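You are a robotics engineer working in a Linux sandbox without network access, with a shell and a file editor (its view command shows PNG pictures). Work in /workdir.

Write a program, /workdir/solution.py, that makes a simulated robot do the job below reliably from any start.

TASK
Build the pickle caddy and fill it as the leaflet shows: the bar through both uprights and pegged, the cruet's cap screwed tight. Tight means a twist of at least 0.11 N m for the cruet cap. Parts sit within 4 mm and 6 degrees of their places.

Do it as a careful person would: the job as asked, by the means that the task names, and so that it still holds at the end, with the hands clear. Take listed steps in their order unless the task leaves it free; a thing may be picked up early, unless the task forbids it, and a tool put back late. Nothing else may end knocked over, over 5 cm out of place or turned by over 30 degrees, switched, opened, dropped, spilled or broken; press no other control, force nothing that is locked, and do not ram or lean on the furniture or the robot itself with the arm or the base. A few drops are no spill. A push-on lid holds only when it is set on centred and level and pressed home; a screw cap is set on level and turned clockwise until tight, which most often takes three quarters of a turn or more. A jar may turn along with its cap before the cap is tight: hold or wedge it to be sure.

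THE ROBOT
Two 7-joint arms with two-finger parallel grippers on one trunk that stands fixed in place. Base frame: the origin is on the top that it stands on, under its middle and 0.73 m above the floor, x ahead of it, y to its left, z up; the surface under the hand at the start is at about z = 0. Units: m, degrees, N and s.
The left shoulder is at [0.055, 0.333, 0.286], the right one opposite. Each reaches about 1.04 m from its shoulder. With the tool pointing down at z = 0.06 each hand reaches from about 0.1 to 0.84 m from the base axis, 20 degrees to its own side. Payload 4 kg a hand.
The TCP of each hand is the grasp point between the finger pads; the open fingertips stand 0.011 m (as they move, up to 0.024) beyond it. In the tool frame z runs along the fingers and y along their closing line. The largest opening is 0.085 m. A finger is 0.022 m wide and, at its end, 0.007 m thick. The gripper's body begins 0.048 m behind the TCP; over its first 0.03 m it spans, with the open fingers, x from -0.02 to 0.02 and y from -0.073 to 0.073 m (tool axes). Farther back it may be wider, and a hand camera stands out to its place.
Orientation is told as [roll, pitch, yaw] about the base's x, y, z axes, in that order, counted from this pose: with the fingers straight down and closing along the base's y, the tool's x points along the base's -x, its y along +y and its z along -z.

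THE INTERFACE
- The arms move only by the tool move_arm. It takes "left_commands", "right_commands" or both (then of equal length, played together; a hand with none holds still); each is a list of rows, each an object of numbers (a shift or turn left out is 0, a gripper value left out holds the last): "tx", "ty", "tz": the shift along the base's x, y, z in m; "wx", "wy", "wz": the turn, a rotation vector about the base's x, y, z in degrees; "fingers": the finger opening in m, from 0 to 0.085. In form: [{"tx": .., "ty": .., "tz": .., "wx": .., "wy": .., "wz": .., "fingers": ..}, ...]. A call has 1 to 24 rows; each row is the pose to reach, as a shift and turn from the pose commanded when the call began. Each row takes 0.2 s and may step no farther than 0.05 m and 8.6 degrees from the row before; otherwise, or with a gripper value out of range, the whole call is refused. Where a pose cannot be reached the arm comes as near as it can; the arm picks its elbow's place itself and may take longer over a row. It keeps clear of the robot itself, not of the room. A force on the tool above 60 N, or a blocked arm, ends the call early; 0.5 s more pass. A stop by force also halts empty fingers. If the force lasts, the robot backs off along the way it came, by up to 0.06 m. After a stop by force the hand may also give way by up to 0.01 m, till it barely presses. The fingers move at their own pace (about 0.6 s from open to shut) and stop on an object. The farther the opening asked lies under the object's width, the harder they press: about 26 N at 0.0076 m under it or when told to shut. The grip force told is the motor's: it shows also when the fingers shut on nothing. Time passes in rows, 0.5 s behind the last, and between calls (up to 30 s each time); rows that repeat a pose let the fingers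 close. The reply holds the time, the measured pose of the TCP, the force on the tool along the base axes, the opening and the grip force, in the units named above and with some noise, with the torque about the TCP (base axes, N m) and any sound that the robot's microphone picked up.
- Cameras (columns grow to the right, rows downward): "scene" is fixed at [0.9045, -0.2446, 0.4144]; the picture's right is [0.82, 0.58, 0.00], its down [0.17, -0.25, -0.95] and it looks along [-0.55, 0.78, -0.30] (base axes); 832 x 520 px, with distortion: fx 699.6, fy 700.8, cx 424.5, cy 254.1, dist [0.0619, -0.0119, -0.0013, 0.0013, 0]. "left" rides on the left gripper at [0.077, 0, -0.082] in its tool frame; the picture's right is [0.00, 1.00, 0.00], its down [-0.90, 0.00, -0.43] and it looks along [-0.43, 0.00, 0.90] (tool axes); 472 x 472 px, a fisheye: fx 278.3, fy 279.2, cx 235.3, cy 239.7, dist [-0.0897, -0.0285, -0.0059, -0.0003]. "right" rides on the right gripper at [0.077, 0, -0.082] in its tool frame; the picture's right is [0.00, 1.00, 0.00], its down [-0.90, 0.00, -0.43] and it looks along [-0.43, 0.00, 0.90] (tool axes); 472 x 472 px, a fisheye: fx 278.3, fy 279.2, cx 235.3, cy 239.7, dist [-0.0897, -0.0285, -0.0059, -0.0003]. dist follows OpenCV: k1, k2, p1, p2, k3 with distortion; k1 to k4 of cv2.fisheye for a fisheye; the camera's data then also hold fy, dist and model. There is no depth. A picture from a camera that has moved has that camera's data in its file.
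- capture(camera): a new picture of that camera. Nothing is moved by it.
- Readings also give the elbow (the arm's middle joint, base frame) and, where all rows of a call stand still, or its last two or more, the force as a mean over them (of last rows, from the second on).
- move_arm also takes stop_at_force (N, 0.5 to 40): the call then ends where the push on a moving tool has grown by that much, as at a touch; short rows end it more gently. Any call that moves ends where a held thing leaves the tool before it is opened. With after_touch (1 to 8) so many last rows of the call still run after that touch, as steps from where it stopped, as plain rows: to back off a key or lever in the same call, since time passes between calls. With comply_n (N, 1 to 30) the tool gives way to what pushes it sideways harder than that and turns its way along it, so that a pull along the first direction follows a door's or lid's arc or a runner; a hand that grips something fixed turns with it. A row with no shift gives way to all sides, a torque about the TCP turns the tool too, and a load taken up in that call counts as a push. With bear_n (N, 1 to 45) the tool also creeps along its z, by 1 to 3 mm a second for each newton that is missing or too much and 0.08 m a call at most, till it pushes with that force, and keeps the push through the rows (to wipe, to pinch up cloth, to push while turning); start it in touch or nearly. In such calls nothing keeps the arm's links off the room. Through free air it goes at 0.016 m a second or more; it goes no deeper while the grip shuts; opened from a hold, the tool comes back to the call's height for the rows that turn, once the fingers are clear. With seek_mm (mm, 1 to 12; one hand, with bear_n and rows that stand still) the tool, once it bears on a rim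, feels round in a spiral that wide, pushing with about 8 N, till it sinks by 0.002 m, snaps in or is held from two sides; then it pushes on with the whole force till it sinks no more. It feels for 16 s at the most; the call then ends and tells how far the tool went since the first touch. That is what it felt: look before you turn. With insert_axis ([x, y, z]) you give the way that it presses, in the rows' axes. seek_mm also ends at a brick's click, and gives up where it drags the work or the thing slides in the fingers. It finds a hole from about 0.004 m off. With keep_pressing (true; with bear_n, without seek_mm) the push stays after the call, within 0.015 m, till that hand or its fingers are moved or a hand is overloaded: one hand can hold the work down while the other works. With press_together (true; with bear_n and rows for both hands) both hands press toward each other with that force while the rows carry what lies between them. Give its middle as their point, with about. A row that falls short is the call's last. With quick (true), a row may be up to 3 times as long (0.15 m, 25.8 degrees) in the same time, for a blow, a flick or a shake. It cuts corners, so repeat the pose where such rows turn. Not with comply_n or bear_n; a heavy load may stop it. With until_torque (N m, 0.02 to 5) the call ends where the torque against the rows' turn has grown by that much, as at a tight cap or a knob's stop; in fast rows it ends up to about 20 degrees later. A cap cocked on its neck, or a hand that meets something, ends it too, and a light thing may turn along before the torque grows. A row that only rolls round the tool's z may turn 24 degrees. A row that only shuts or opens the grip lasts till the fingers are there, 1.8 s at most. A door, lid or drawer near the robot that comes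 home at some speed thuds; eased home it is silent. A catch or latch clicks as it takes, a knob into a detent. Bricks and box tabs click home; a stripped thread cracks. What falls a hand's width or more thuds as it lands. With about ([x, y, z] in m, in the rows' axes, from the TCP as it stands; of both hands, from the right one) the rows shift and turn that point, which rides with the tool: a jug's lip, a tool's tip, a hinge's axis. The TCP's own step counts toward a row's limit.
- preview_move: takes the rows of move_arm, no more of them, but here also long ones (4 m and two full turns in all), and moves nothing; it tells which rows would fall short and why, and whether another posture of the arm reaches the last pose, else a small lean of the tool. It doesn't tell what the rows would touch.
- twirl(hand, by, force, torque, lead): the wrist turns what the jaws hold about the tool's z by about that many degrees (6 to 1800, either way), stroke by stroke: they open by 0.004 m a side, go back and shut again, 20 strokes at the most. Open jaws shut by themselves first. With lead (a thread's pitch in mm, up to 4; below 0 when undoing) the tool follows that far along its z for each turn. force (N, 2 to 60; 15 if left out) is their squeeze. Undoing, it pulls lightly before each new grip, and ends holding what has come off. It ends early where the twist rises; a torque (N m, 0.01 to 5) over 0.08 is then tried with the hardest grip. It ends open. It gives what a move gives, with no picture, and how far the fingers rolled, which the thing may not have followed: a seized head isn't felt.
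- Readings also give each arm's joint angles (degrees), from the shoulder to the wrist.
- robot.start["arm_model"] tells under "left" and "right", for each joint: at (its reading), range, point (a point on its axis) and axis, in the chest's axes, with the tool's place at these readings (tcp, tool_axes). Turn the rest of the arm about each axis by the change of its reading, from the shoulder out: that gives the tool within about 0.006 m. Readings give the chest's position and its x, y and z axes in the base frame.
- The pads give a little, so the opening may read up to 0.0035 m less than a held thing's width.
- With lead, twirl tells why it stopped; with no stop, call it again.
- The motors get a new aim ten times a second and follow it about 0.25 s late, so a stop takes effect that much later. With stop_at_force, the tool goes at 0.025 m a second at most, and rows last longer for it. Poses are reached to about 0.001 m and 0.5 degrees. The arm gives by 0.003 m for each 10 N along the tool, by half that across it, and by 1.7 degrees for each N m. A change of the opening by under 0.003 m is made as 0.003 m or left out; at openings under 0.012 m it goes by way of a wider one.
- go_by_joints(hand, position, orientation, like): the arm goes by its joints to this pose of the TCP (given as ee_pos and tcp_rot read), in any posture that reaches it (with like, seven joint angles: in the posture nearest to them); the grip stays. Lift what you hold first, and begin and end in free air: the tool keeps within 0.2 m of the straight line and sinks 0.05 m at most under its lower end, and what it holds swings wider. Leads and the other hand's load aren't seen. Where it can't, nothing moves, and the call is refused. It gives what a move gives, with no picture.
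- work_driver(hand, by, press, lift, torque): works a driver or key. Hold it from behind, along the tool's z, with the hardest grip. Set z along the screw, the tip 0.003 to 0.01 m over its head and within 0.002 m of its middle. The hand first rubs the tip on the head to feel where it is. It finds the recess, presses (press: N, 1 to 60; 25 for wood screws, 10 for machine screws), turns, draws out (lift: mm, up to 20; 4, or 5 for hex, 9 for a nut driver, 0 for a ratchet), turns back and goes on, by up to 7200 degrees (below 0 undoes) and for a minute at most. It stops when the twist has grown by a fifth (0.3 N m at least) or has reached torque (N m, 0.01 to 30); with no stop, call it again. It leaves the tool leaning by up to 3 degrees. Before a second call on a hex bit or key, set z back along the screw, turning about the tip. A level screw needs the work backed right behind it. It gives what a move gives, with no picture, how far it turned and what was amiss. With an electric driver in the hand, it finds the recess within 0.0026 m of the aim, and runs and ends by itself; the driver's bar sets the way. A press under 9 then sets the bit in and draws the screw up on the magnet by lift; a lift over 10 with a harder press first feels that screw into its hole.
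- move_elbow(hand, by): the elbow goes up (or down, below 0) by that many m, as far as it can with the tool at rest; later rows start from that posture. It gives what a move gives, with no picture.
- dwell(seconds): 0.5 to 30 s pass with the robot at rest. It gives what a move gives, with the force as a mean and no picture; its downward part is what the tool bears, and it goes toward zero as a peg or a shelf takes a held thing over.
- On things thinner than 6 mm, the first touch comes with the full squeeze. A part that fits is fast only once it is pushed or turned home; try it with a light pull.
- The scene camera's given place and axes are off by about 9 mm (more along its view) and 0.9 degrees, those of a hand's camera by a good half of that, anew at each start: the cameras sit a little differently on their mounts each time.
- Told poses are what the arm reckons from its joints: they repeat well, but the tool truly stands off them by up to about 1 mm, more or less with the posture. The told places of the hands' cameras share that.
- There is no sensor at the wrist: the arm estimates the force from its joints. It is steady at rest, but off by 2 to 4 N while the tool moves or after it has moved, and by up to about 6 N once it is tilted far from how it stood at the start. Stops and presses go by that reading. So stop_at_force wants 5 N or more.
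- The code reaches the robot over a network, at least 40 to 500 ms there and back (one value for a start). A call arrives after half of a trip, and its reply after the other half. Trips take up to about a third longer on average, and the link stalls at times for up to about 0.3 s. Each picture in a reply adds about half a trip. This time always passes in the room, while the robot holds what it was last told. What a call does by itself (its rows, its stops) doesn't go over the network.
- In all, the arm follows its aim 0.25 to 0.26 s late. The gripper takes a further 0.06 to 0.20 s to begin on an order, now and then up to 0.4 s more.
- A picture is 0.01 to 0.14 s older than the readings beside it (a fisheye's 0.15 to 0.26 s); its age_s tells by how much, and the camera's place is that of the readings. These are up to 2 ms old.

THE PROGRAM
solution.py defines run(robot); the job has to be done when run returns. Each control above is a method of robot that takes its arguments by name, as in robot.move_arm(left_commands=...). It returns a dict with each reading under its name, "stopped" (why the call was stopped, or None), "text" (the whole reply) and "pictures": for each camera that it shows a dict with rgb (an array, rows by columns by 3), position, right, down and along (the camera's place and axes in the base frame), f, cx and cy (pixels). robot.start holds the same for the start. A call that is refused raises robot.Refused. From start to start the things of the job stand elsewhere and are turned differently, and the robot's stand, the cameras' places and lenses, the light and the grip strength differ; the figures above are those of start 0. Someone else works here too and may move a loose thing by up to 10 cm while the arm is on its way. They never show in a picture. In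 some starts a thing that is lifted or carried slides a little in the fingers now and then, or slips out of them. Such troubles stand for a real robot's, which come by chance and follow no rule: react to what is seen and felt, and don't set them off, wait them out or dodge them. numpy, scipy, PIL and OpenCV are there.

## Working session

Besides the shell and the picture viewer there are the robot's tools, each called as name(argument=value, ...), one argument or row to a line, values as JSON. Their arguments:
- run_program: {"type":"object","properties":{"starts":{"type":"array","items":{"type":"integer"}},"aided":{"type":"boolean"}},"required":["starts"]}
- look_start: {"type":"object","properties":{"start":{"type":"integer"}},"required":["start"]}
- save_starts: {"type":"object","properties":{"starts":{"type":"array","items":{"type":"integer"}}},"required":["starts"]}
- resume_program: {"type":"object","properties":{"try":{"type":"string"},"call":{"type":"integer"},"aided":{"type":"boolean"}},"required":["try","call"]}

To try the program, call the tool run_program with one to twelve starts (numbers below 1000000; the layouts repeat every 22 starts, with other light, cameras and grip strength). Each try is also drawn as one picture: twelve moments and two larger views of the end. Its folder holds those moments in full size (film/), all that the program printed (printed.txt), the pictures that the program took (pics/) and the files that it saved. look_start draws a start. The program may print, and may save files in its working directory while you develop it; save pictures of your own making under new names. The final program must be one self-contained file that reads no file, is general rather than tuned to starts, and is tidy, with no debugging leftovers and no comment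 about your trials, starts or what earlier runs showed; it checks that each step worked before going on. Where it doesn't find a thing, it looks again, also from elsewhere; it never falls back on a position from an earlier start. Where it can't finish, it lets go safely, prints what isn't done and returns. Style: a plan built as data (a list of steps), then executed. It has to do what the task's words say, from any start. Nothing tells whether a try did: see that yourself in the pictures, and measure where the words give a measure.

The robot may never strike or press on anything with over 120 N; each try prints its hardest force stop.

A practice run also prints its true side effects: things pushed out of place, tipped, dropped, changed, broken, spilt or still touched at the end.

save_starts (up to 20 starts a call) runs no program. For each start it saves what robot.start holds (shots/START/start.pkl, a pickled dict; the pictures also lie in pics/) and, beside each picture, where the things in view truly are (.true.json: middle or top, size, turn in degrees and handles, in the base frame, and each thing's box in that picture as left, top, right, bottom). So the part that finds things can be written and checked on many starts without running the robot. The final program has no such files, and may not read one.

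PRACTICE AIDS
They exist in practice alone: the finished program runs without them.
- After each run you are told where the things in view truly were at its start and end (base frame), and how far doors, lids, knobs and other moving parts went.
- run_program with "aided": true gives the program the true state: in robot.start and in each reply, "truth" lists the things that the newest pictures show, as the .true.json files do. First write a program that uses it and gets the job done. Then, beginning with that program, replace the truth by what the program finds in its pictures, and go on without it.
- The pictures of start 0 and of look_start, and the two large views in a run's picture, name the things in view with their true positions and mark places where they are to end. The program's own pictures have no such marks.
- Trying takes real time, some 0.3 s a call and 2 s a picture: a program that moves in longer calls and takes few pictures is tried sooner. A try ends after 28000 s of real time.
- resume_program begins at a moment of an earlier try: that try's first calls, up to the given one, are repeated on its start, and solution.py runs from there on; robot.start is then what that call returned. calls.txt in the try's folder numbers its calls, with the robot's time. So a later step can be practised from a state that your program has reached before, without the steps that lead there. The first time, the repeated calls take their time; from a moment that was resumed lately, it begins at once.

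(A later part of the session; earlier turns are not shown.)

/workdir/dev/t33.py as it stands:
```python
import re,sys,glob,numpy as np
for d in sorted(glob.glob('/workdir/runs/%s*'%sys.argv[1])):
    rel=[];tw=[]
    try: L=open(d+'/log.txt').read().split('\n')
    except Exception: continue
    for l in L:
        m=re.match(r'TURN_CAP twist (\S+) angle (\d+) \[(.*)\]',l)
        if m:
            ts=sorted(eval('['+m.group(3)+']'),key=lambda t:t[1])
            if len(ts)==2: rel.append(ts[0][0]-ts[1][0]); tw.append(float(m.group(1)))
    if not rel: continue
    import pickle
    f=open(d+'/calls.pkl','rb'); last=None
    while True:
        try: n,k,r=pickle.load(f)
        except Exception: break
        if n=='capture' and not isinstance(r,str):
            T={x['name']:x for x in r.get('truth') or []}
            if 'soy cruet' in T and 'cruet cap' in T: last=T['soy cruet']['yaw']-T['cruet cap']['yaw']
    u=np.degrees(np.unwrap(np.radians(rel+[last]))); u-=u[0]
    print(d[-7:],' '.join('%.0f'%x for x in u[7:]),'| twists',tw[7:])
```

run_program(
  starts=[161,223,291,287,314,278,307,309,234,230,203,275],
  aided=true,
)

```text
start 161: the program ran to its end; ended at 1268 s after 673 calls; force stops 0; side effects: none; picture: runs/053_start161/film.png
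truly, at the start (base frame, m): caddy base middle [0.363, 0.609, 0.024], turned -95.0 degrees; white pickle crock middle [0.253, 0.405, 0.038], turned -65.0 degrees; blue pickle crock middle [0.492, 0.935, 0.033], turned -23.0 degrees; soy cruet middle [0.294, 0.21, 0.037], turned -93.0 degrees; chilli shaker middle [0.302, 0.898, 0.052], turned 142.0 degrees; caddy upright middle [0.39, 0.4, 0.085], turned 90.0 degrees; locking peg middle [0.42, 0.31, 0.038], turned 90.0 degrees; caddy upright middle [0.39, 0.8, 0.085], turned 90.0 degrees; locking peg middle [0.42, 0.89, 0.038], turned 90.0 degrees; carrying bar middle [0.218, 0.691, 0.02], turned -89.0 degrees; white crock lid middle [0.305, 0.284, 0.025], turned -93.0 degrees; blue crock lid middle [0.198, 0.863, 0.025], turned -175.0 degrees; cruet cap middle [0.151, 0.297, 0.014], turned -119.0 degrees; pickle caddy leaflet middle [0.046, 0.649, 0.133], turned 89.0 degrees; black board middle [0.32, 0.6, 0.015], turned 90.0 degrees; teal t-shirt middle [0.278, -0.14, 0.022], its own corners (two of the hem, then the upper outer ends) [[0.329, -0.117, 0.003], [0.274, -0.146, 0.002], [0.246, -0.078, 0.001], [0.322, -0.255, 0.002]], the middle of its top edge [0.233, -0.175, 0.002], 22% lying open
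truly, at the end (base frame, m): caddy base middle [0.366, 0.61, 0.024], turned -96.0 degrees; white pickle crock middle [0.335, 0.65, 0.044], turned 100.0 degrees; blue pickle crock middle [0.328, 0.579, 0.044], turned -2.0 degrees; soy cruet middle [0.406, 0.642, 0.055], turned 170.0 degrees; chilli shaker middle [0.399, 0.571, 0.058], turned 121.0 degrees; caddy upright middle [0.357, 0.521, 0.091], turned 85.0 degrees; locking peg middle [0.357, 0.511, 0.154], turned 84.0 degrees; caddy upright middle [0.375, 0.698, 0.091], turned 84.0 degrees; locking peg middle [0.376, 0.707, 0.154], turned 84.0 degrees; carrying bar middle [0.366, 0.609, 0.142], turned -95.0 degrees; white crock lid middle [0.335, 0.65, 0.077], turned -52.0 degrees; blue crock lid middle [0.328, 0.579, 0.077], turned 176.0 degrees; cruet cap middle [0.406, 0.642, 0.094], turned 152.0 degrees; black board middle [0.32, 0.6, 0.015], turned 90.0 degrees; teal t-shirt middle [0.278, -0.14, 0.022], its own corners (two of the hem, then the upper outer ends) [[0.329, -0.117, 0.003], [0.274, -0.146, 0.002], [0.246, -0.078, 0.001], [0.322, -0.255, 0.002]], the middle of its top edge [0.233, -0.175, 0.002], 22% lying open; folded yellow t-shirt middle [0.335, -0.445, 0.031], turned 91.0 degrees
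white lid: the white lid slipped out of the fingers
blue lid: the blue lid slipped out of the fingers
the caddy is built and filled

start 223: the program ran to its end; ended at 945 s after 622 calls; force stops 0; side effects: none; picture: runs/053_start223/film.png
truly, at the start (base frame, m): caddy base middle [0.358, 0.597, 0.024], turned 3.0 degrees; white pickle crock middle [0.483, 0.415, 0.035], turned -168.0 degrees; blue pickle crock middle [0.275, 0.785, 0.038], turned 90.0 degrees; soy cruet middle [0.368, 0.216, 0.037], turned 124.0 degrees; chilli shaker middle [0.299, 0.719, 0.052], turned 33.0 degrees; caddy upright middle [0.39, 0.4, 0.085], turned 90.0 degrees; locking peg middle [0.42, 0.31, 0.038], turned 90.0 degrees; caddy upright middle [0.39, 0.8, 0.085], turned 90.0 degrees; locking peg middle [0.42, 0.89, 0.038], turned 90.0 degrees; carrying bar middle [0.21, 0.6, 0.02], turned 90.0 degrees; white crock lid middle [0.233, 0.274, 0.025], turned 94.0 degrees; blue crock lid middle [0.195, 0.84, 0.025], turned 79.0 degrees; cruet cap middle [0.152, 0.353, 0.014], turned 93.0 degrees; pickle caddy leaflet middle [0.045, 0.675, 0.133], turned 90.0 degrees; teal t-shirt middle [0.278, -0.14, 0.022], its own corners (two of the hem, then the upper outer ends) [[0.329, -0.117, 0.003], [0.274, -0.146, 0.002], [0.246, -0.078, 0.001], [0.322, -0.255, 0.002]], the middle of its top edge [0.233, -0.175, 0.002], 22% lying open; hand mill leaflet middle [-0.177, 0.82, 0.133], turned 90.0 degrees
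truly, at the end (base frame, m): caddy base middle [0.359, 0.599, 0.024], turned 3.0 degrees; white pickle crock middle [0.325, 0.561, 0.044], turned -123.0 degrees; blue pickle crock middle [0.397, 0.566, 0.044], turned 29.0 degrees; soy cruet middle [0.321, 0.633, 0.055], turned 72.0 degrees; chilli shaker middle [0.394, 0.636, 0.058], turned -9.0 degrees; caddy upright middle [0.271, 0.594, 0.091], turned 3.0 degrees; locking peg middle [0.262, 0.593, 0.154], turned -177.0 degrees; caddy upright middle [0.448, 0.604, 0.091], turned 3.0 degrees; locking peg middle [0.459, 0.605, 0.154], turned -176.0 degrees; carrying bar middle [0.36, 0.599, 0.142], turned -177.0 degrees; white crock lid middle [0.325, 0.562, 0.077], turned 124.0 degrees; blue crock lid middle [0.397, 0.565, 0.077], turned 35.0 degrees; cruet cap middle [0.321, 0.633, 0.094], turned -36.0 degrees; black board middle [0.32, 0.6, 0.015], turned 90.0 degrees; teal t-shirt middle [0.278, -0.14, 0.022], its own corners (two of the hem, then the upper outer ends) [[0.329, -0.117, 0.003], [0.274, -0.146, 0.002], [0.246, -0.078, 0.001], [0.322, -0.255, 0.002]], the middle of its top edge [0.233, -0.175, 0.002], 22% lying open; folded yellow t-shirt middle [0.335, -0.445, 0.031], turned 91.0 degrees
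the caddy is built and filled

start 291: the program ran to its end; ended at 1147 s after 703 calls; force stops 0; side effects: none; picture: runs/053_start291/film.png
truly, at the start (base frame, m): caddy base middle [0.43, 0.686, 0.024], turned 87.0 degrees; white pickle crock middle [0.541, 0.471, 0.033], turned -96.0 degrees; blue pickle crock middle [0.379, 1.023, 0.034], turned 104.0 degrees; soy cruet middle [0.346, 0.266, 0.037], turned -144.0 degrees; chilli shaker middle [0.351, 0.913, 0.052], turned -130.0 degrees; caddy upright middle [0.44, 0.45, 0.085], turned 90.0 degrees; locking peg middle [0.47, 0.36, 0.038], turned 90.0 degrees; caddy upright middle [0.44, 0.85, 0.085], turned 90.0 degrees; locking peg middle [0.47, 0.94, 0.038], turned 90.0 degrees; carrying bar middle [0.246, 0.674, 0.02], turned 104.0 degrees; white crock lid middle [0.26, 0.313, 0.025], turned -88.0 degrees; blue crock lid middle [0.266, 0.892, 0.025], turned -61.0 degrees; cruet cap middle [0.236, 0.428, 0.026], turned -158.0 degrees; pickle caddy leaflet middle [0.091, 0.626, 0.133], turned 91.0 degrees; teal t-shirt middle [0.328, -0.09, 0.022], its own corners (two of the hem, then the upper outer ends) [[0.379, -0.067, 0.003], [0.324, -0.096, 0.002], [0.296, -0.028, 0.001], [0.372, -0.205, 0.002]], the middle of its top edge [0.283, -0.125, 0.002], 22% lying open; black board middle [0.37, 0.65, 0.015], turned 90.0 degrees
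truly, at the end (base frame, m): caddy base middle [0.429, 0.688, 0.024], turned 86.0 degrees; white pickle crock middle [0.462, 0.65, 0.044], turned -104.0 degrees; blue pickle crock middle [0.467, 0.722, 0.044], turned 131.0 degrees; soy cruet middle [0.39, 0.655, 0.055], turned 106.0 degrees; chilli shaker middle [0.396, 0.726, 0.058], turned -143.0 degrees; caddy upright middle [0.423, 0.599, 0.091], turned 86.0 degrees; locking peg middle [0.423, 0.589, 0.154], turned 86.0 degrees; caddy upright middle [0.435, 0.776, 0.091], turned 86.0 degrees; locking peg middle [0.435, 0.785, 0.154], turned 87.0 degrees; carrying bar middle [0.429, 0.687, 0.142], turned 86.0 degrees; white crock lid middle [0.462, 0.649, 0.077], turned -28.0 degrees; blue crock lid middle [0.466, 0.722, 0.077], turned -47.0 degrees; cruet cap middle [0.39, 0.655, 0.094], turned 39.0 degrees; black board middle [0.37, 0.65, 0.015], turned 90.0 degrees; teal t-shirt middle [0.328, -0.09, 0.022], its own corners (two of the hem, then the upper outer ends) [[0.379, -0.067, 0.003], [0.324, -0.096, 0.002], [0.296, -0.028, 0.001], [0.372, -0.205, 0.002]], the middle of its top edge [0.283, -0.125, 0.002], 22% lying open; folded yellow t-shirt middle [0.385, -0.395, 0.031], turned 91.0 degrees
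cruet: the cruet slipped out of the fingers
the caddy is built and filled

start 287: the program ran to its end; ended at 976 s after 679 calls; force stops 0; side effects: none; picture: runs/053_start287/film.png
truly, at the start (base frame, m): caddy base middle [0.361, 0.687, 0.024], turned 80.0 degrees; white pickle crock middle [0.312, 0.487, 0.038], turned 96.0 degrees; blue pickle crock middle [0.309, 0.855, 0.038], turned 66.0 degrees; soy cruet middle [0.316, 0.275, 0.023], turned 179.0 degrees; chilli shaker middle [0.224, 1.123, 0.017], turned -2.0 degrees; caddy upright middle [0.406, 0.501, 0.085], turned 90.0 degrees; locking peg middle [0.436, 0.411, 0.038], turned 90.0 degrees; caddy upright middle [0.405, 0.901, 0.085], turned 90.0 degrees; locking peg middle [0.434, 0.991, 0.038], turned 90.0 degrees; carrying bar middle [0.225, 0.7, 0.02], turned 90.0 degrees; white crock lid middle [0.43, 0.332, 0.022], turned 49.0 degrees; blue crock lid middle [0.232, 0.976, 0.025], turned 117.0 degrees; cruet cap middle [0.207, 0.512, 0.026], turned 81.0 degrees; pickle caddy leaflet middle [0.059, 0.643, 0.133], turned 92.0 degrees; teal t-shirt middle [0.278, -0.04, 0.022], its own corners (two of the hem, then the upper outer ends) [[0.329, -0.017, 0.003], [0.274, -0.046, 0.002], [0.246, 0.022, 0.001], [0.322, -0.155, 0.002]], the middle of its top edge [0.233, -0.075, 0.002], 22% lying open; lunch jar leaflet middle [-0.177, 0.48, 0.133], turned 90.0 degrees
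truly, at the end (base frame, m): caddy base middle [0.361, 0.689, 0.024], turned 80.0 degrees; white pickle crock middle [0.39, 0.648, 0.044], turned 115.0 degrees; blue pickle crock middle [0.402, 0.719, 0.044], turned 53.0 degrees; soy cruet middle [0.319, 0.659, 0.055], turned 130.0 degrees; chilli shaker middle [0.333, 0.731, 0.058], turned 93.0 degrees; caddy upright middle [0.345, 0.601, 0.091], turned 80.0 degrees; locking peg middle [0.343, 0.593, 0.154], turned 79.0 degrees; caddy upright middle [0.377, 0.777, 0.091], turned 80.0 degrees; locking peg middle [0.378, 0.788, 0.154], turned 80.0 degrees; carrying bar middle [0.361, 0.69, 0.142], turned 80.0 degrees; white crock lid middle [0.39, 0.648, 0.077], turned 102.0 degrees; blue crock lid middle [0.402, 0.719, 0.077], turned 102.0 degrees; cruet cap middle [0.319, 0.659, 0.094], turned -117.0 degrees; black board middle [0.335, 0.7, 0.015], turned 90.0 degrees; folded yellow t-shirt middle [0.335, -0.345, 0.031], turned 91.0 degrees; folded yellow t-shirt middle [0.325, -0.349, 0.01], turned 89.0 degrees
the caddy is built and filled

start 314: the program ran to its end; ended at 1103 s after 632 calls; force stops 0; side effects: none; picture: runs/053_start314/film.png
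truly, at the start (base frame, m): caddy base middle [0.406, 0.684, 0.024], turned 1.0 degrees; white pickle crock middle [0.355, 0.441, 0.038], turned 5.0 degrees; blue pickle crock middle [0.33, 0.852, 0.038], turned -83.0 degrees; soy cruet middle [0.402, 0.306, 0.049], turned -98.0 degrees; chilli shaker middle [0.4, 1.076, 0.017], turned 3.0 degrees; caddy upright middle [0.445, 0.449, 0.085], turned 91.0 degrees; locking peg middle [0.477, 0.359, 0.038], turned 91.0 degrees; caddy upright middle [0.439, 0.848, 0.085], turned 91.0 degrees; locking peg middle [0.467, 0.939, 0.038], turned 91.0 degrees; carrying bar middle [0.272, 0.565, 0.02], turned -88.0 degrees; white crock lid middle [0.306, 0.267, 0.019], turned 141.0 degrees; blue crock lid middle [0.192, 0.964, 0.019], turned 62.0 degrees; cruet cap middle [0.212, 0.388, 0.02], turned 99.0 degrees; black board middle [0.372, 0.647, 0.015], turned 91.0 degrees; teal t-shirt middle [0.328, -0.09, 0.022], its own corners (two of the hem, then the upper outer ends) [[0.379, -0.067, 0.003], [0.324, -0.096, 0.002], [0.296, -0.028, 0.001], [0.372, -0.205, 0.002]], the middle of its top edge [0.283, -0.125, 0.002], 22% lying open; pickle caddy leaflet middle [0.102, 0.649, 0.133], turned 91.0 degrees
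truly, at the end (base frame, m): caddy base middle [0.407, 0.686, 0.024], turned 1.0 degrees; white pickle crock middle [0.371, 0.651, 0.044], turned -18.0 degrees; blue pickle crock middle [0.444, 0.652, 0.044], turned -145.0 degrees; soy cruet middle [0.37, 0.721, 0.055], turned -145.0 degrees; chilli shaker middle [0.443, 0.723, 0.058], turned 47.0 degrees; caddy upright middle [0.319, 0.685, 0.091], turned 1.0 degrees; locking peg middle [0.31, 0.685, 0.154], turned -179.0 degrees; caddy upright middle [0.496, 0.687, 0.091], turned 1.0 degrees; locking peg middle [0.508, 0.688, 0.154], turned 1.0 degrees; carrying bar middle [0.409, 0.686, 0.142], turned 1.0 degrees; white crock lid middle [0.372, 0.651, 0.077], turned -139.0 degrees; blue crock lid middle [0.444, 0.652, 0.077], turned 20.0 degrees; cruet cap middle [0.37, 0.721, 0.094], turned 161.0 degrees; black board middle [0.372, 0.647, 0.015], turned 91.0 degrees; teal t-shirt middle [0.328, -0.09, 0.022], its own corners (two of the hem, then the upper outer ends) [[0.379, -0.067, 0.003], [0.324, -0.096, 0.002], [0.296, -0.028, 0.001], [0.372, -0.205, 0.002]], the middle of its top edge [0.283, -0.125, 0.002], 22% lying open; folded yellow t-shirt middle [0.385, -0.395, 0.031], turned 91.0 degrees
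the caddy is built and filled

start 278: the program ran to its end; ended at 1360 s after 844 calls; force stops 0; side effects: none; picture: runs/053_start278/film.png
truly, at the start (base frame, m): caddy base middle [0.417, 0.687, 0.024], turned 7.0 degrees; white pickle crock middle [0.363, 0.462, 0.038], turned 167.0 degrees; blue pickle crock middle [0.3, 1.023, 0.034], turned -39.0 degrees; soy cruet middle [0.319, 0.215, 0.023], turned -2.0 degrees; chilli shaker middle [0.321, 0.93, 0.052], turned 4.0 degrees; caddy upright middle [0.448, 0.447, 0.085], turned 90.0 degrees; locking peg middle [0.478, 0.357, 0.038], turned 90.0 degrees; caddy upright middle [0.447, 0.847, 0.085], turned 90.0 degrees; locking peg middle [0.477, 0.937, 0.038], turned 90.0 degrees; carrying bar middle [0.268, 0.647, 0.02], turned 90.0 degrees; white crock lid middle [0.267, 0.36, 0.025], turned -107.0 degrees; blue crock lid middle [0.193, 0.917, 0.013], turned -22.0 degrees; cruet cap middle [0.182, 0.408, 0.014], turned -82.0 degrees; pickle caddy leaflet middle [0.095, 0.65, 0.133], turned 90.0 degrees; teal t-shirt middle [0.328, -0.09, 0.022], its own corners (two of the hem, then the upper outer ends) [[0.379, -0.067, 0.003], [0.324, -0.096, 0.002], [0.296, -0.028, 0.001], [0.372, -0.205, 0.002]], the middle of its top edge [0.283, -0.125, 0.002], 22% lying open; black board middle [0.378, 0.647, 0.015], turned 90.0 degrees
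truly, at the end (base frame, m): caddy base middle [0.417, 0.689, 0.024], turned 7.0 degrees; white pickle crock middle [0.386, 0.65, 0.044], turned 136.0 degrees; blue pickle crock middle [0.458, 0.659, 0.044], turned -97.0 degrees; soy cruet middle [0.376, 0.72, 0.055], turned 147.0 degrees; chilli shaker middle [0.449, 0.73, 0.058], turned -55.0 degrees; caddy upright middle [0.329, 0.678, 0.091], turned 7.0 degrees; locking peg middle [0.321, 0.678, 0.154], turned -173.0 degrees; caddy upright middle [0.506, 0.7, 0.091], turned 7.0 degrees; locking peg middle [0.517, 0.701, 0.154], turned 7.0 degrees; carrying bar middle [0.419, 0.689, 0.142], turned -173.0 degrees; white crock lid middle [0.385, 0.65, 0.077], turned -82.0 degrees; blue crock lid middle [0.458, 0.659, 0.077], turned -46.0 degrees; cruet cap middle [0.376, 0.72, 0.094], turned 113.0 degrees; black board middle [0.378, 0.647, 0.015], turned 90.0 degrees; teal t-shirt middle [0.328, -0.09, 0.022], its own corners (two of the hem, then the upper outer ends) [[0.379, -0.067, 0.003], [0.324, -0.096, 0.002], [0.296, -0.028, 0.001], [0.372, -0.205, 0.002]], the middle of its top edge [0.283, -0.125, 0.002], 22% lying open; folded yellow t-shirt middle [0.385, -0.395, 0.031], turned 91.0 degrees
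white lid: the white lid is no longer where it was
peg 1: the peg 1 did not go into its seat
peg 1: the peg 1 did not go into its seat
the caddy is built and filled

start 307: the program ran to its end; ended at 1202 s after 729 calls; force stops 0; side effects: none; picture: runs/053_start307/film.png
truly, at the start (base frame, m): caddy base middle [0.39, 0.55, 0.024], turned 90.0 degrees; white pickle crock middle [0.347, 0.347, 0.038], turned 28.0 degrees; blue pickle crock middle [0.541, 0.803, 0.033], turned 151.0 degrees; soy cruet middle [0.474, 0.167, 0.037], turned -154.0 degrees; chilli shaker middle [0.512, 0.894, 0.052], turned -69.0 degrees; caddy upright middle [0.44, 0.35, 0.085], turned 90.0 degrees; locking peg middle [0.47, 0.26, 0.038], turned 90.0 degrees; caddy upright middle [0.44, 0.75, 0.085], turned 90.0 degrees; locking peg middle [0.47, 0.84, 0.038], turned 90.0 degrees; carrying bar middle [0.26, 0.55, 0.02], turned 90.0 degrees; white crock lid middle [0.378, 0.244, 0.025], turned -59.0 degrees; blue crock lid middle [0.288, 0.779, 0.025], turned 32.0 degrees; cruet cap middle [0.225, 0.281, 0.026], turned -48.0 degrees; pickle caddy leaflet middle [0.091, 0.643, 0.133], turned 88.0 degrees; hand mill leaflet middle [-0.127, 0.77, 0.133], turned 90.0 degrees; teal t-shirt middle [0.328, -0.19, 0.022], its own corners (two of the hem, then the upper outer ends) [[0.379, -0.167, 0.003], [0.324, -0.196, 0.002], [0.296, -0.128, 0.001], [0.372, -0.305, 0.002]], the middle of its top edge [0.283, -0.225, 0.002], 22% lying open
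truly, at the end (base frame, m): caddy base middle [0.39, 0.551, 0.024], turned 90.0 degrees; white pickle crock middle [0.424, 0.515, 0.044], turned 54.0 degrees; blue pickle crock middle [0.425, 0.588, 0.044], turned -175.0 degrees; soy cruet middle [0.353, 0.515, 0.055], turned -79.0 degrees; chilli shaker middle [0.354, 0.587, 0.058], turned -85.0 degrees; caddy upright middle [0.389, 0.462, 0.091], turned 90.0 degrees; locking peg middle [0.388, 0.454, 0.154], turned 90.0 degrees; caddy upright middle [0.39, 0.641, 0.091], turned 90.0 degrees; locking peg middle [0.391, 0.652, 0.154], turned 90.0 degrees; carrying bar middle [0.389, 0.553, 0.142], turned 89.0 degrees; white crock lid middle [0.424, 0.515, 0.077], turned -34.0 degrees; blue crock lid middle [0.425, 0.588, 0.077], turned 23.0 degrees; cruet cap middle [0.353, 0.515, 0.094], turned 102.0 degrees; black board middle [0.37, 0.55, 0.015], turned 90.0 degrees; teal t-shirt middle [0.328, -0.19, 0.022], its own corners (two of the hem, then the upper outer ends) [[0.379, -0.167, 0.003], [0.324, -0.196, 0.002], [0.296, -0.128, 0.001], [0.372, -0.305, 0.002]], the middle of its top edge [0.283, -0.225, 0.002], 22% lying open; pickle caddy leaflet middle [0.091, 0.643, 0.133], turned 88.0 degrees
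cruet: the cruet slipped out of the fingers
cruet: the hand did not get to its goal
cruet: the hand did not get to its goal
cruet: the hand did not get to its goal
the caddy is built and filled

start 309: the program ran to its end; ended at 1075 s after 680 calls; force stops 0; side effects: none; picture: runs/053_start309/film.png
truly, at the start (base frame, m): caddy base middle [0.361, 0.687, 0.024], turned 80.0 degrees; white pickle crock middle [0.312, 0.487, 0.038], turned 96.0 degrees; blue pickle crock middle [0.309, 0.855, 0.038], turned 66.0 degrees; soy cruet middle [0.316, 0.275, 0.023], turned 179.0 degrees; chilli shaker middle [0.224, 1.123, 0.017], turned -2.0 degrees; caddy upright middle [0.406, 0.501, 0.085], turned 90.0 degrees; locking peg middle [0.436, 0.411, 0.038], turned 90.0 degrees; caddy upright middle [0.405, 0.901, 0.085], turned 90.0 degrees; locking peg middle [0.434, 0.991, 0.038], turned 90.0 degrees; carrying bar middle [0.225, 0.7, 0.02], turned 90.0 degrees; white crock lid middle [0.43, 0.332, 0.022], turned 49.0 degrees; blue crock lid middle [0.232, 0.976, 0.025], turned 117.0 degrees; cruet cap middle [0.207, 0.512, 0.026], turned 81.0 degrees; pickle caddy leaflet middle [0.059, 0.643, 0.133], turned 92.0 degrees; teal t-shirt middle [0.278, -0.04, 0.022], its own corners (two of the hem, then the upper outer ends) [[0.329, -0.017, 0.003], [0.274, -0.046, 0.002], [0.246, 0.022, 0.001], [0.322, -0.155, 0.002]], the middle of its top edge [0.233, -0.075, 0.002], 22% lying open; hand mill leaflet middle [-0.177, 0.92, 0.133], turned 90.0 degrees
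truly, at the end (base frame, m): caddy base middle [0.361, 0.689, 0.024], turned 80.0 degrees; white pickle crock middle [0.39, 0.648, 0.044], turned 115.0 degrees; blue pickle crock middle [0.402, 0.719, 0.044], turned 62.0 degrees; soy cruet middle [0.319, 0.659, 0.055], turned -64.0 degrees; chilli shaker middle [0.332, 0.731, 0.058], turned 92.0 degrees; caddy upright middle [0.345, 0.602, 0.091], turned 80.0 degrees; locking peg middle [0.343, 0.592, 0.154], turned 80.0 degrees; caddy upright middle [0.377, 0.776, 0.091], turned 80.0 degrees; locking peg middle [0.38, 0.786, 0.154], turned 79.0 degrees; carrying bar middle [0.361, 0.689, 0.142], turned 79.0 degrees; white crock lid middle [0.39, 0.648, 0.077], turned 135.0 degrees; blue crock lid middle [0.402, 0.719, 0.077], turned 113.0 degrees; cruet cap middle [0.319, 0.659, 0.094], turned -150.0 degrees; black board middle [0.335, 0.7, 0.015], turned 90.0 degrees; folded yellow t-shirt middle [0.335, -0.345, 0.031], turned 91.0 degrees; folded yellow t-shirt middle [0.325, -0.349, 0.01], turned 89.0 degrees
not done: the cap is screwed down, but was not felt to be tight
the caddy is built and filled

start 234: the program ran to its end; ended at 1490 s after 1079 calls; force stops 0; side effects: none; picture: runs/053_start234/film.png
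truly, at the start (base frame, m): caddy base middle [0.417, 0.687, 0.024], turned 7.0 degrees; white pickle crock middle [0.363, 0.462, 0.038], turned 167.0 degrees; blue pickle crock middle [0.3, 1.023, 0.034], turned -39.0 degrees; soy cruet middle [0.319, 0.215, 0.023], turned -2.0 degrees; chilli shaker middle [0.321, 0.93, 0.052], turned 4.0 degrees; caddy upright middle [0.448, 0.447, 0.085], turned 90.0 degrees; locking peg middle [0.478, 0.357, 0.038], turned 90.0 degrees; caddy upright middle [0.447, 0.847, 0.085], turned 90.0 degrees; locking peg middle [0.477, 0.937, 0.038], turned 90.0 degrees; carrying bar middle [0.268, 0.647, 0.02], turned 90.0 degrees; white crock lid middle [0.267, 0.36, 0.025], turned -107.0 degrees; blue crock lid middle [0.193, 0.917, 0.013], turned -22.0 degrees; cruet cap middle [0.182, 0.408, 0.014], turned -82.0 degrees; pickle caddy leaflet middle [0.095, 0.65, 0.133], turned 90.0 degrees; teal t-shirt middle [0.328, -0.09, 0.022], its own corners (two of the hem, then the upper outer ends) [[0.379, -0.067, 0.003], [0.324, -0.096, 0.002], [0.296, -0.028, 0.001], [0.372, -0.205, 0.002]], the middle of its top edge [0.283, -0.125, 0.002], 22% lying open; black board middle [0.378, 0.647, 0.015], turned 90.0 degrees
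truly, at the end (base frame, m): caddy base middle [0.415, 0.688, 0.024], turned 7.0 degrees; white pickle crock middle [0.384, 0.65, 0.044], turned 148.0 degrees; blue pickle crock middle [0.456, 0.659, 0.044], turned -81.0 degrees; soy cruet middle [0.374, 0.719, 0.055], turned -122.0 degrees; chilli shaker middle [0.447, 0.729, 0.058], turned -34.0 degrees; caddy upright middle [0.329, 0.677, 0.091], turned 7.0 degrees; locking peg middle [0.321, 0.676, 0.154], turned -173.0 degrees; caddy upright middle [0.503, 0.699, 0.091], turned 7.0 degrees; locking peg middle [0.517, 0.701, 0.154], turned -172.0 degrees; carrying bar middle [0.419, 0.689, 0.142], turned -173.0 degrees; white crock lid middle [0.384, 0.65, 0.077], turned -105.0 degrees; blue crock lid middle [0.456, 0.658, 0.077], turned -41.0 degrees; cruet cap middle [0.374, 0.719, 0.094], turned -163.0 degrees; black board middle [0.378, 0.647, 0.015], turned 90.0 degrees; teal t-shirt middle [0.328, -0.09, 0.022], its own corners (two of the hem, then the upper outer ends) [[0.379, -0.067, 0.003], [0.324, -0.096, 0.002], [0.296, -0.028, 0.001], [0.372, -0.205, 0.002]], the middle of its top edge [0.283, -0.125, 0.002], 22% lying open; folded yellow t-shirt middle [0.385, -0.395, 0.031], turned 91.0 degrees
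shaker: the shaker slipped out of the fingers
peg 1: the peg 1 did not go into its seat
peg 1: the peg 1 did not go into its seat
peg 1: the peg 1 did not go into its seat
peg 1: the peg 1 did not go into its seat
peg 1: the peg 1 did not go into its seat
the caddy is built and filled

start 230: the program ran to its end; ended at 1339 s after 721 calls; force stops 0; side effects: none; picture: runs/053_start230/film.png
truly, at the start (base frame, m): caddy base middle [0.391, 0.643, 0.024], turned 91.0 degrees; white pickle crock middle [0.538, 0.443, 0.035], turned 120.0 degrees; blue pickle crock middle [0.535, 0.678, 0.034], turned 76.0 degrees; soy cruet middle [0.453, 0.298, 0.049], turned 4.0 degrees; chilli shaker middle [0.396, 1.072, 0.017], turned -1.0 degrees; caddy upright middle [0.446, 0.445, 0.085], turned 91.0 degrees; locking peg middle [0.478, 0.355, 0.038], turned 91.0 degrees; caddy upright middle [0.436, 0.844, 0.085], turned 91.0 degrees; locking peg middle [0.464, 0.935, 0.038], turned 91.0 degrees; carrying bar middle [0.261, 0.64, 0.02], turned 91.0 degrees; white crock lid middle [0.293, 0.356, 0.025], turned 91.0 degrees; blue crock lid middle [0.178, 0.914, 0.013], turned -39.0 degrees; cruet cap middle [0.253, 0.46, 0.026], turned 91.0 degrees; teal t-shirt middle [0.328, -0.09, 0.022], its own corners (two of the hem, then the upper outer ends) [[0.379, -0.067, 0.003], [0.324, -0.096, 0.002], [0.296, -0.028, 0.001], [0.372, -0.205, 0.002]], the middle of its top edge [0.283, -0.125, 0.002], 22% lying open; black board middle [0.371, 0.643, 0.015], turned 91.0 degrees; pickle caddy leaflet middle [0.095, 0.65, 0.133], turned 90.0 degrees
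truly, at the end (base frame, m): caddy base middle [0.391, 0.645, 0.024], turned 91.0 degrees; white pickle crock middle [0.427, 0.61, 0.044], turned 140.0 degrees; blue pickle crock middle [0.425, 0.682, 0.044], turned 96.0 degrees; soy cruet middle [0.355, 0.607, 0.055], turned 151.0 degrees; chilli shaker middle [0.355, 0.681, 0.058], turned 127.0 degrees; caddy upright middle [0.392, 0.556, 0.091], turned 91.0 degrees; locking peg middle [0.393, 0.545, 0.154], turned 90.0 degrees; caddy upright middle [0.389, 0.733, 0.091], turned 91.0 degrees; locking peg middle [0.389, 0.742, 0.154], turned 91.0 degrees; carrying bar middle [0.391, 0.644, 0.142], turned 91.0 degrees; white crock lid middle [0.426, 0.61, 0.077], turned 139.0 degrees; blue crock lid middle [0.426, 0.682, 0.077], turned -27.0 degrees; cruet cap middle [0.355, 0.607, 0.094], turned -139.0 degrees; black board middle [0.371, 0.643, 0.015], turned 91.0 degrees; teal t-shirt middle [0.328, -0.09, 0.022], its own corners (two of the hem, then the upper outer ends) [[0.379, -0.067, 0.003], [0.324, -0.096, 0.002], [0.296, -0.028, 0.001], [0.372, -0.205, 0.002]], the middle of its top edge [0.283, -0.125, 0.002], 22% lying open; folded yellow t-shirt middle [0.385, -0.395, 0.031], turned 91.0 degrees
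not done: the cap is screwed down, but was not felt to be tight
the caddy is built and filled

start 203: the program ran to its end; ended at 969 s after 621 calls; force stops 0; side effects: none; picture: runs/053_start203/film.png
truly, at the start (base frame, m): caddy base middle [0.43, 0.686, 0.024], turned 87.0 degrees; white pickle crock middle [0.541, 0.471, 0.033], turned -96.0 degrees; blue pickle crock middle [0.379, 1.023, 0.034], turned 104.0 degrees; soy cruet middle [0.346, 0.266, 0.037], turned -144.0 degrees; chilli shaker middle [0.351, 0.913, 0.052], turned -130.0 degrees; caddy upright middle [0.44, 0.45, 0.085], turned 90.0 degrees; locking peg middle [0.47, 0.36, 0.038], turned 90.0 degrees; caddy upright middle [0.44, 0.85, 0.085], turned 90.0 degrees; locking peg middle [0.47, 0.94, 0.038], turned 90.0 degrees; carrying bar middle [0.246, 0.674, 0.02], turned 104.0 degrees; white crock lid middle [0.26, 0.313, 0.025], turned -88.0 degrees; blue crock lid middle [0.266, 0.892, 0.025], turned -61.0 degrees; cruet cap middle [0.236, 0.428, 0.026], turned -158.0 degrees; pickle caddy leaflet middle [0.091, 0.626, 0.133], turned 91.0 degrees; teal t-shirt middle [0.328, -0.09, 0.022], its own corners (two of the hem, then the upper outer ends) [[0.379, -0.067, 0.003], [0.324, -0.096, 0.002], [0.296, -0.028, 0.001], [0.372, -0.205, 0.002]], the middle of its top edge [0.283, -0.125, 0.002], 22% lying open; black board middle [0.37, 0.65, 0.015], turned 90.0 degrees
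truly, at the end (base frame, m): caddy base middle [0.43, 0.689, 0.024], turned 87.0 degrees; white pickle crock middle [0.463, 0.652, 0.044], turned -72.0 degrees; blue pickle crock middle [0.468, 0.724, 0.044], turned 146.0 degrees; soy cruet middle [0.391, 0.655, 0.055], turned -166.0 degrees; chilli shaker middle [0.397, 0.728, 0.058], turned -158.0 degrees; caddy upright middle [0.425, 0.6, 0.091], turned 87.0 degrees; locking peg middle [0.425, 0.59, 0.154], turned 87.0 degrees; caddy upright middle [0.436, 0.777, 0.091], turned 87.0 degrees; locking peg middle [0.435, 0.787, 0.154], turned 86.0 degrees; carrying bar middle [0.43, 0.688, 0.142], turned 87.0 degrees; white crock lid middle [0.463, 0.652, 0.077], turned -22.0 degrees; blue crock lid middle [0.467, 0.724, 0.077], turned -48.0 degrees; cruet cap middle [0.391, 0.655, 0.094], turned 127.0 degrees; black board middle [0.37, 0.65, 0.015], turned 90.0 degrees; teal t-shirt middle [0.328, -0.09, 0.022], its own corners (two of the hem, then the upper outer ends) [[0.379, -0.067, 0.003], [0.324, -0.096, 0.002], [0.296, -0.028, 0.001], [0.372, -0.205, 0.002]], the middle of its top edge [0.283, -0.125, 0.002], 22% lying open; folded yellow t-shirt middle [0.385, -0.395, 0.031], turned 91.0 degrees
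white lid: the white lid slipped out of the fingers
the caddy is built and filled

start 275: the program ran to its end; ended at 1171 s after 712 calls; force stops 0; side effects: none; picture: runs/053_start275/film.png
truly, at the start (base frame, m): caddy base middle [0.341, 0.6, 0.024], turned 91.0 degrees; white pickle crock middle [0.491, 0.632, 0.033], turned 32.0 degrees; blue pickle crock middle [0.298, 0.772, 0.038], turned -29.0 degrees; soy cruet middle [0.455, 0.216, 0.037], turned -67.0 degrees; chilli shaker middle [0.358, 0.904, 0.052], turned -159.0 degrees; caddy upright middle [0.395, 0.401, 0.085], turned 91.0 degrees; locking peg middle [0.427, 0.312, 0.038], turned 91.0 degrees; caddy upright middle [0.386, 0.801, 0.085], turned 91.0 degrees; locking peg middle [0.414, 0.892, 0.038], turned 91.0 degrees; carrying bar middle [0.211, 0.598, 0.02], turned 91.0 degrees; white crock lid middle [0.303, 0.233, 0.023], turned -4.0 degrees; blue crock lid middle [0.215, 0.787, 0.025], turned 173.0 degrees; cruet cap middle [0.164, 0.355, 0.021], turned 170.0 degrees; folded yellow t-shirt middle [0.335, -0.445, 0.031], turned 91.0 degrees; folded yellow t-shirt middle [0.325, -0.449, 0.01], turned 89.0 degrees; teal t-shirt middle [0.278, -0.14, 0.022], its own corners (two of the hem, then the upper outer ends) [[0.329, -0.117, 0.003], [0.274, -0.146, 0.002], [0.246, -0.078, 0.001], [0.322, -0.255, 0.002]], the middle of its top edge [0.233, -0.175, 0.002], 22% lying open
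truly, at the end (base frame, m): caddy base middle [0.339, 0.603, 0.024], turned 91.0 degrees; white pickle crock middle [0.376, 0.568, 0.044], turned 110.0 degrees; blue pickle crock middle [0.374, 0.639, 0.044], turned -27.0 degrees; soy cruet middle [0.304, 0.566, 0.055], turned 108.0 degrees; chilli shaker middle [0.304, 0.639, 0.058], turned -145.0 degrees; caddy upright middle [0.34, 0.514, 0.091], turned 91.0 degrees; locking peg middle [0.341, 0.502, 0.154], turned 90.0 degrees; caddy upright middle [0.339, 0.69, 0.091], turned 91.0 degrees; locking peg middle [0.339, 0.7, 0.154], turned 91.0 degrees; carrying bar middle [0.34, 0.601, 0.142], turned 91.0 degrees; white crock lid middle [0.375, 0.568, 0.077], turned 93.0 degrees; blue crock lid middle [0.374, 0.64, 0.077], turned -162.0 degrees; cruet cap middle [0.304, 0.566, 0.094], turned 11.0 degrees; black board middle [0.32, 0.6, 0.015], turned 91.0 degrees; teal t-shirt middle [0.278, -0.14, 0.022], its own corners (two of the hem, then the upper outer ends) [[0.329, -0.117, 0.003], [0.274, -0.146, 0.002], [0.246, -0.078, 0.001], [0.322, -0.255, 0.002]], the middle of its top edge [0.233, -0.175, 0.002], 22% lying open; folded yellow t-shirt middle [0.335, -0.445, 0.031], turned 91.0 degrees
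white crock: the white crock slipped out of the fingers
white crock: the white crock slipped out of the fingers
cap: the hand was held up on its way to the cap
peg 2: the peg 2 does not sit in its seat
the caddy is built and filled
```

```bash
cd /workdir; export OMP_NUM_THREADS=1 OPENBLAS_NUM_THREADS=1; rm -rf dev/src_053; cp -r src dev/src_053; python3 dev/t33.py 053 2>&1 | cut -c1-200; python3 dev/t33.py 046 2>&1 | cut -c1-200; awk '/STEP bar/,0' runs/053_start234/log.txt | grep -vE "^  #" | cut -c1-170 | head -70
```

```text
tart161 625 706 720 721 720 720 | twists [0.07, 0.27, 0.09, 0.24, 0.24]
tart203 625 710 720 720 720 | twists [0.1, 0.18, 0.4, 0.2]
tart223 617 702 720 720 720 720 720 | twists [0.03, 0.07, 0.05, 0.21, 0.13, 0.18]
tart230 618 704 720 719 719 719 719 720 720 719 | twists [0.04, 0.03, 0.0, 0.02, 0.11, 0.06, 0.09, 0.09, 0.02]
tart234 620 704 720 719 720 719 | twists [0.06, 0.23, 0.23, 0.1, 0.27]
tart275 624 708 721 720 720 720 721 720 | twists [0.03, 0.19, 0.11, 0.07, 0.27, 0.12, 0.23]
tart278 609 695 711 714 716 716 720 720 720 | twists [0.06, 0.08, 0.14, 0.11, 0.1, 0.23, 0.09, 0.25]
tart287 626 705 720 720 720 720 720 721 720 | twists [0.09, 0.06, 0.16, 0.13, 0.11, 0.12, 0.06, 0.18]
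tart291 622 706 720 720 720 719 720 720 | twists [0.1, 0.09, 0.12, 0.16, 0.1, 0.14, 0.18]
tart307 616 704 720 720 720 720 720 721 720 720 | twists [0.11, 0.16, 0.08, 0.04, 0.1, 0.09, 0.22, 0.08, 0.08]
tart309 621 705 720 720 720 720 720 720 720 720 | twists [0.05, 0.07, 0.11, 0.08, 0.06, 0.05, 0.08, 0.12, 0.12]
tart314 620 706 721 720 720 | twists [0.08, 0.16, 0.19, 0.18]
tart121 619 701 720 720 719 | twists [0.05, 0.15, 0.25, 0.2]
tart139 618 705 721 721 720 720 | twists [0.11, 0.09, 0.13, 0.27, 0.18]
tart142 625 708 721 720 720 721 | twists [0.03, 0.25, 0.09, 0.13, 0.18]
tart143 621 706 720 720 720 720 720 720 720 720 | twists [0.09, -0.02, 0.03, 0.09, 0.07, 0.14, 0.08, 0.1, 0.15]
tart147 619 704 719 720 720 719 | twists [0.05, 0.19, 0.11, 0.21, 0.27]
tart149 617 703 720 720 720 | twists [0.09, 0.28, 0.21, 0.33]
tart153 621 705 721 721 720 | twists [0.03, 0.14, 0.32, 0.21]
tart157 613 698 717 720 720 720 720 720 720 720 | twists [0.06, 0.33, 0.1, 0.09, 0.1, 0.06, 0.08, 0.11, 0.07]
tart159 624 702 720 720 720 720 | twists [-0.01, 0.25, 0.12, 0.18, 0.29]
==== STEP bar call 516 t747
FIND_STRAYS set()
LOCATE 0.70 bar (268.5 646.1 20.0) T0.0 err(0.5 -0.9 -0.0) trueT0 yawerr0.1 sc(72 71 69) cpu0
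SET_RIGHT bar
TAKE bar cost6.6 grip[35, 0, 0] tilt0 roll-38>33
TAKE bar (268.7 646.0 20.0) T0.0 err(0.7 -1.0 -0.0) trueT0 yawerr0.1 sc(86 72) cpu0
SEE_LOAD True slide0.0 bar (326.5 486.2 43.0) T0.5 err(-0.5 -0.8 -0.0) trueT1 yawerr-0.0 inhand(35.2 0.7 20.2)(0.3 -0.1 -57.3) sc(80) cpu0
LOCATE 0.67 bar (327.4 488.0 20.0) T0.0 err(1.4 -0.0 -0.0) trueT0 yawerr-0.0 sc(72 67 67) cpu0
TAKE bar cost10.0 grip[24, 0, 0] tilt10 roll27>-153
TAKE bar (327.6 487.9 20.0) T0.0 err(1.6 -0.1 -0.0) trueT0 yawerr-0.0 sc(87 72) cpu0
SEE_BASE base (418.8 688.7 24.0) T0.0 err(0.8 -0.3 0.0) trueT0 yawerr0.2 sc(86) cpu0
SEE_BASE base (418.7 688.9 24.0) T0.0 err(0.7 -0.1 0.0) trueT0 yawerr0.1 sc(86) cpu0
SEE_LOAD True slide-0.0 bar (641.7 716.4 142.5) T0.1 err(-1.3 -0.6 1.5) trueT1 yawerr0.4 inhand(25.5 0.1 15.6)(-10.1 -0.3 -56.4) sc(61) cpu0
SEE_BASE base (416.7 687.2 24.0) T0.0 err(1.7 -0.8 0.0) trueT0 yawerr0.8 sc(74) cpu0
SEE_BASE base (415.8 688.0 24.0) T0.0 err(0.8 -0.0 0.0) trueT0 yawerr0.1 sc(88) cpu0
SEE_LOAD True slide1.9 bar (634.5 716.8 140.4) T1.3 err(-0.5 -0.2 0.4) trueT1 yawerr0.2 inhand(24.3 0.3 17.8)(-8.7 -0.3 -56.6) sc(70 70 70 70 31 30) cpu0
SEE_BASE base (415.7 688.0 24.0) T0.0 err(0.7 0.0 0.0) trueT0 yawerr0.1 sc(88) cpu0
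ENTER_WINDOW True tip -77.1 sc(70 70 31 30 71 88) cpu1
SEE_BASE base (415.7 688.3 24.0) T0.0 err(0.7 0.3 0.0) trueT0 yawerr0.0 sc(91) cpu0
SLIDE_BAR tip 37.0 bar (503.2 698.6 142.0) T0.2 err(-0.8 0.6 0.0) trueT1 yawerr0.1 sc(91) cpu0
SEE_BASE base (415.9 688.1 24.0) T0.0 err(0.9 0.1 0.0) trueT0 yawerr0.1 sc(92) cpu0
FIND_RESTING_BAR bar (504.8 698.5 142.0) T0.0 err(0.8 0.5 -0.0) trueT0 yawerr0.2 seat(89.5 -0.7 130.0) sc(61 58 61 60 58 59) cpu5
TAKE bar cost0.1 grip[45.0, 0.0, 0.0] tilt0 roll34>41
TAKE bar (505.1 698.2 142.0) T0.0 err(1.1 0.2 -0.0) trueT0 yawerr0.2 sc(83 74) cpu0
SEE_BASE base (416.5 687.8 24.0) T0.0 err(1.5 -0.2 0.0) trueT0 yawerr0.1 sc(90) cpu0
SLIDE_BAR tip 75.5 bar (465.7 694.1 142.4) T0.0 err(1.7 0.1 0.4) trueT0 yawerr0.2 sc(90) cpu0
SEE_BASE base (416.3 687.8 24.0) T0.0 err(1.3 -0.2 0.0) trueT0 yawerr0.1 sc(91) cpu0
SEE_LOAD True slide-0.0 bar (466.0 693.3 142.4) T0.0 err(2.0 -0.7 0.4) trueT0 yawerr0.1 inhand(44.9 0.9 19.7)(0.1 0.1 -57.3) sc(81) cpu0
SEE_BASE base (416.3 687.9 24.0) T0.0 err(1.3 -0.1 0.0) trueT0 yawerr0.1 sc(91) cpu0
ENTER_WINDOW True tip 98.7 sc(91 81 91) cpu0
SEE_BASE base (416.2 688.0 24.0) T0.0 err(1.2 0.0 0.0) trueT0 yawerr0.1 sc(92) cpu0
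SLIDE_BAR tip 125.1 bar (416.1 687.9 142.5) T0.1 err(1.1 -1.1 0.5) trueT0 yawerr0.0 sc(92) cpu0
SEE_BASE base (415.7 688.1 24.0) T0.0 err(0.7 0.1 0.0) trueT0 yawerr0.1 sc(93) cpu0
FIND_RESTING_BAR bar (415.4 688.4 142.0) T0.0 err(0.4 -0.6 0.0) trueT0 yawerr0.1 seat(-0.3 0.3 130.0) sc(59 61 61 56 58 58) cpu5
==== DONE bar t885
==== STEP peg 1 call 610 t885
FIND_STRAYS set()
SEE_BASE base (415.6 688.4 24.0) T0.0 err(0.6 0.4 0.0) trueT0 yawerr0.1 sc(89) cpu0
SEE_BAR bar (415.9 688.7 142.0) T0.0 err(0.9 -0.3 0.0) trueT0 yawerr0.0 seat(0.2 0.3 130.0) sc(72) cpu0
LOCATE 0.77 peg 1 (479.3 356.3 37.9) T0.3 err(1.3 -0.7 -0.1) trueT0 yawerr-1.0 sc(78 77 8 22) cpu0
TAKE peg 1 cost2.1 grip[0, 0, 44] tilt0 roll4>-44
TAKE peg 1 (479.3 356.5 38.0) T0.3 err(1.3 -0.5 0.0) trueT0 yawerr-0.9 sc(88 79) cpu0
SEE_BASE base (415.7 688.7 24.0) T0.0 err(0.7 0.7 0.0) trueT0 yawerr-0.1 sc(92) cpu0
SEE_LOAD True slide-0.0 peg 1 (317.6 674.6 197.5) T0.3 err(1.6 -0.4 -0.5) trueT0 yawerr-0.2 inhand(-2.1 0.9 63.1)(0.1 -0.2 -57.3) sc(73) cpu0
SEE_BAR bar (415.9 689.0 142.0) T0.0 err(0.9 -0.0 0.0) trueT0 yawerr0.1 seat(0.2 0.3 130.0) sc(69) cpu0
SEE_BASE base (415.6 688.5 24.0) T0.0 err(0.6 0.5 0.0) trueT0 yawerr0.1 sc(92) cpu0
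SEE_LOAD True slide0.0 peg 1 (316.0 676.0 183.6) T0.6 err(1.0 -0.0 -0.4) trueT1 yawerr-0.2 inhand(-2.2 1.0 63.1)(0.1 -0.2 -57.3) sc(73) cpu0
SEE_BAR bar (415.8 689.0 142.0) T0.0 err(-2.2 0.0 0.0) trueT0 yawerr0.0 seat(0.2 0.5 130.0) sc(63) cpu0
SEE_BASE base (415.6 689.1 24.0) T0.0 err(0.6 1.1 0.0) trueT0 yawerr-0.0 sc(92) cpu0
SEE_LOAD True slide0.0 peg 1 (315.9 676.7 183.8) T0.3 err(0.9 -0.3 -0.2) trueT1 yawerr-0.2 inhand(-2.2 0.7 63.1)(0.1 -0.2 -57.3) sc(77) cpu0
SEE_BAR bar (415.9 689.2 142.0) T0.0 err(-2.1 0.2 0.0) trueT0 yawerr-0.0 seat(0.2 0.1 130.0) sc(62) cpu0
SEE_BASE base (415.6 688.6 24.0) T0.0 err(0.6 0.6 0.0) trueT0 yawerr0.1 sc(90) cpu0
SEE_LOAD True slide0.0 peg 1 (316.0 677.9 183.9) T0.4 err(1.0 -0.1 -0.1) trueT1 yawerr0.2 inhand(-2.1 0.9 63.1)(0.1 -0.2 -57.3) sc(76) cpu0
SEE_BAR bar (415.8 689.1 142.0) T0.0 err(-2.2 0.1 0.0) trueT0 yawerr-0.0 seat(0.2 0.4 130.0) sc(62) cpu0
SEE_BASE base (415.4 688.5 24.0) T0.0 err(0.4 0.5 0.0) trueT0 yawerr0.1 sc(91) cpu0
SEE_LOAD True slide-0.0 peg 1 (315.0 674.5 183.4) T0.2 err(1.0 -0.5 -0.6) trueT0 yawerr0.2 inhand(-2.3 0.3 63.1)(0.1 -0.2 -57.3) sc(72) cpu0
SEE_BAR bar (415.6 688.9 142.0) T0.0 err(-2.4 -0.1 0.0) trueT0 yawerr-0.1 seat(0.2 0.4 130.0) sc(61) cpu0
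SEE_BASE base (415.5 688.7 24.0) T0.0 err(0.5 0.7 0.0) trueT0 yawerr0.1 sc(91) cpu0
SEE_LOAD True slide-0.0 peg 1 (318.0 676.6 183.9) T0.1 err(1.0 -0.4 -0.1) trueT0 yawerr-0.3 inhand(-2.3 0.5 63.1)(0.1 -0.2 -57.3) sc(72) cpu0
SEE_BAR bar (415.8 688.9 142.0) T0.0 err(-2.2 -0.1 0.0) trueT0 yawerr-0.2 seat(0.2 0.2 130.0) sc(62) cpu0
SEE_BASE base (415.8 688.6 24.0) T0.0 err(0.8 0.6 0.0) trueT0 yawerr0.1 sc(93) cpu0
SEE_LOAD True slide0.0 peg 1 (314.8 676.8 184.1) T0.1 err(1.8 -0.2 0.1) trueT0 yawerr-0.2 inhand(-2.2 1.1 63.1)(0.1 -0.2 -57.3) sc(75) cpu0
SEE_BAR bar (416.0 689.0 142.0) T0.0 err(-3.0 0.0 0.0) trueT0 yawerr-0.0 seat(0.2 0.4 130.0) sc(62) cpu0
SEE_BASE base (415.5 688.6 24.0) T0.0 err(0.5 0.6 0.0) trueT0 yawerr-0.0 sc(89) cpu0
SEE_LOAD True slide0.0 peg 1 (315.8 679.0 183.7) T0.2 err(1.8 -0.0 -0.3) trueT0 yawerr0.2 inhand(-2.1 0.9 63.1)(0.1 -0.2 -57.3) sc(75) cpu0
SEE_BAR bar (415.7 689.0 142.0) T0.0 err(-3.3 0.0 0.0) trueT0 yawerr-0.1 seat(0.2 0.3 130.0) sc(58) cpu0
!!!! TROUBLE the peg 1 did not go into its seat
RECOVER 
SEE_LOAD True slide0.0 peg 1 (479.6 357.5 62.9) T0.8 err(0.6 -0.5 -0.1) trueT1 yawerr0.3 inhand(-1.6 0.9 63.1)(0.1 -0.2 -57.3) sc(73) cpu0
FIND_STRAYS set()
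```

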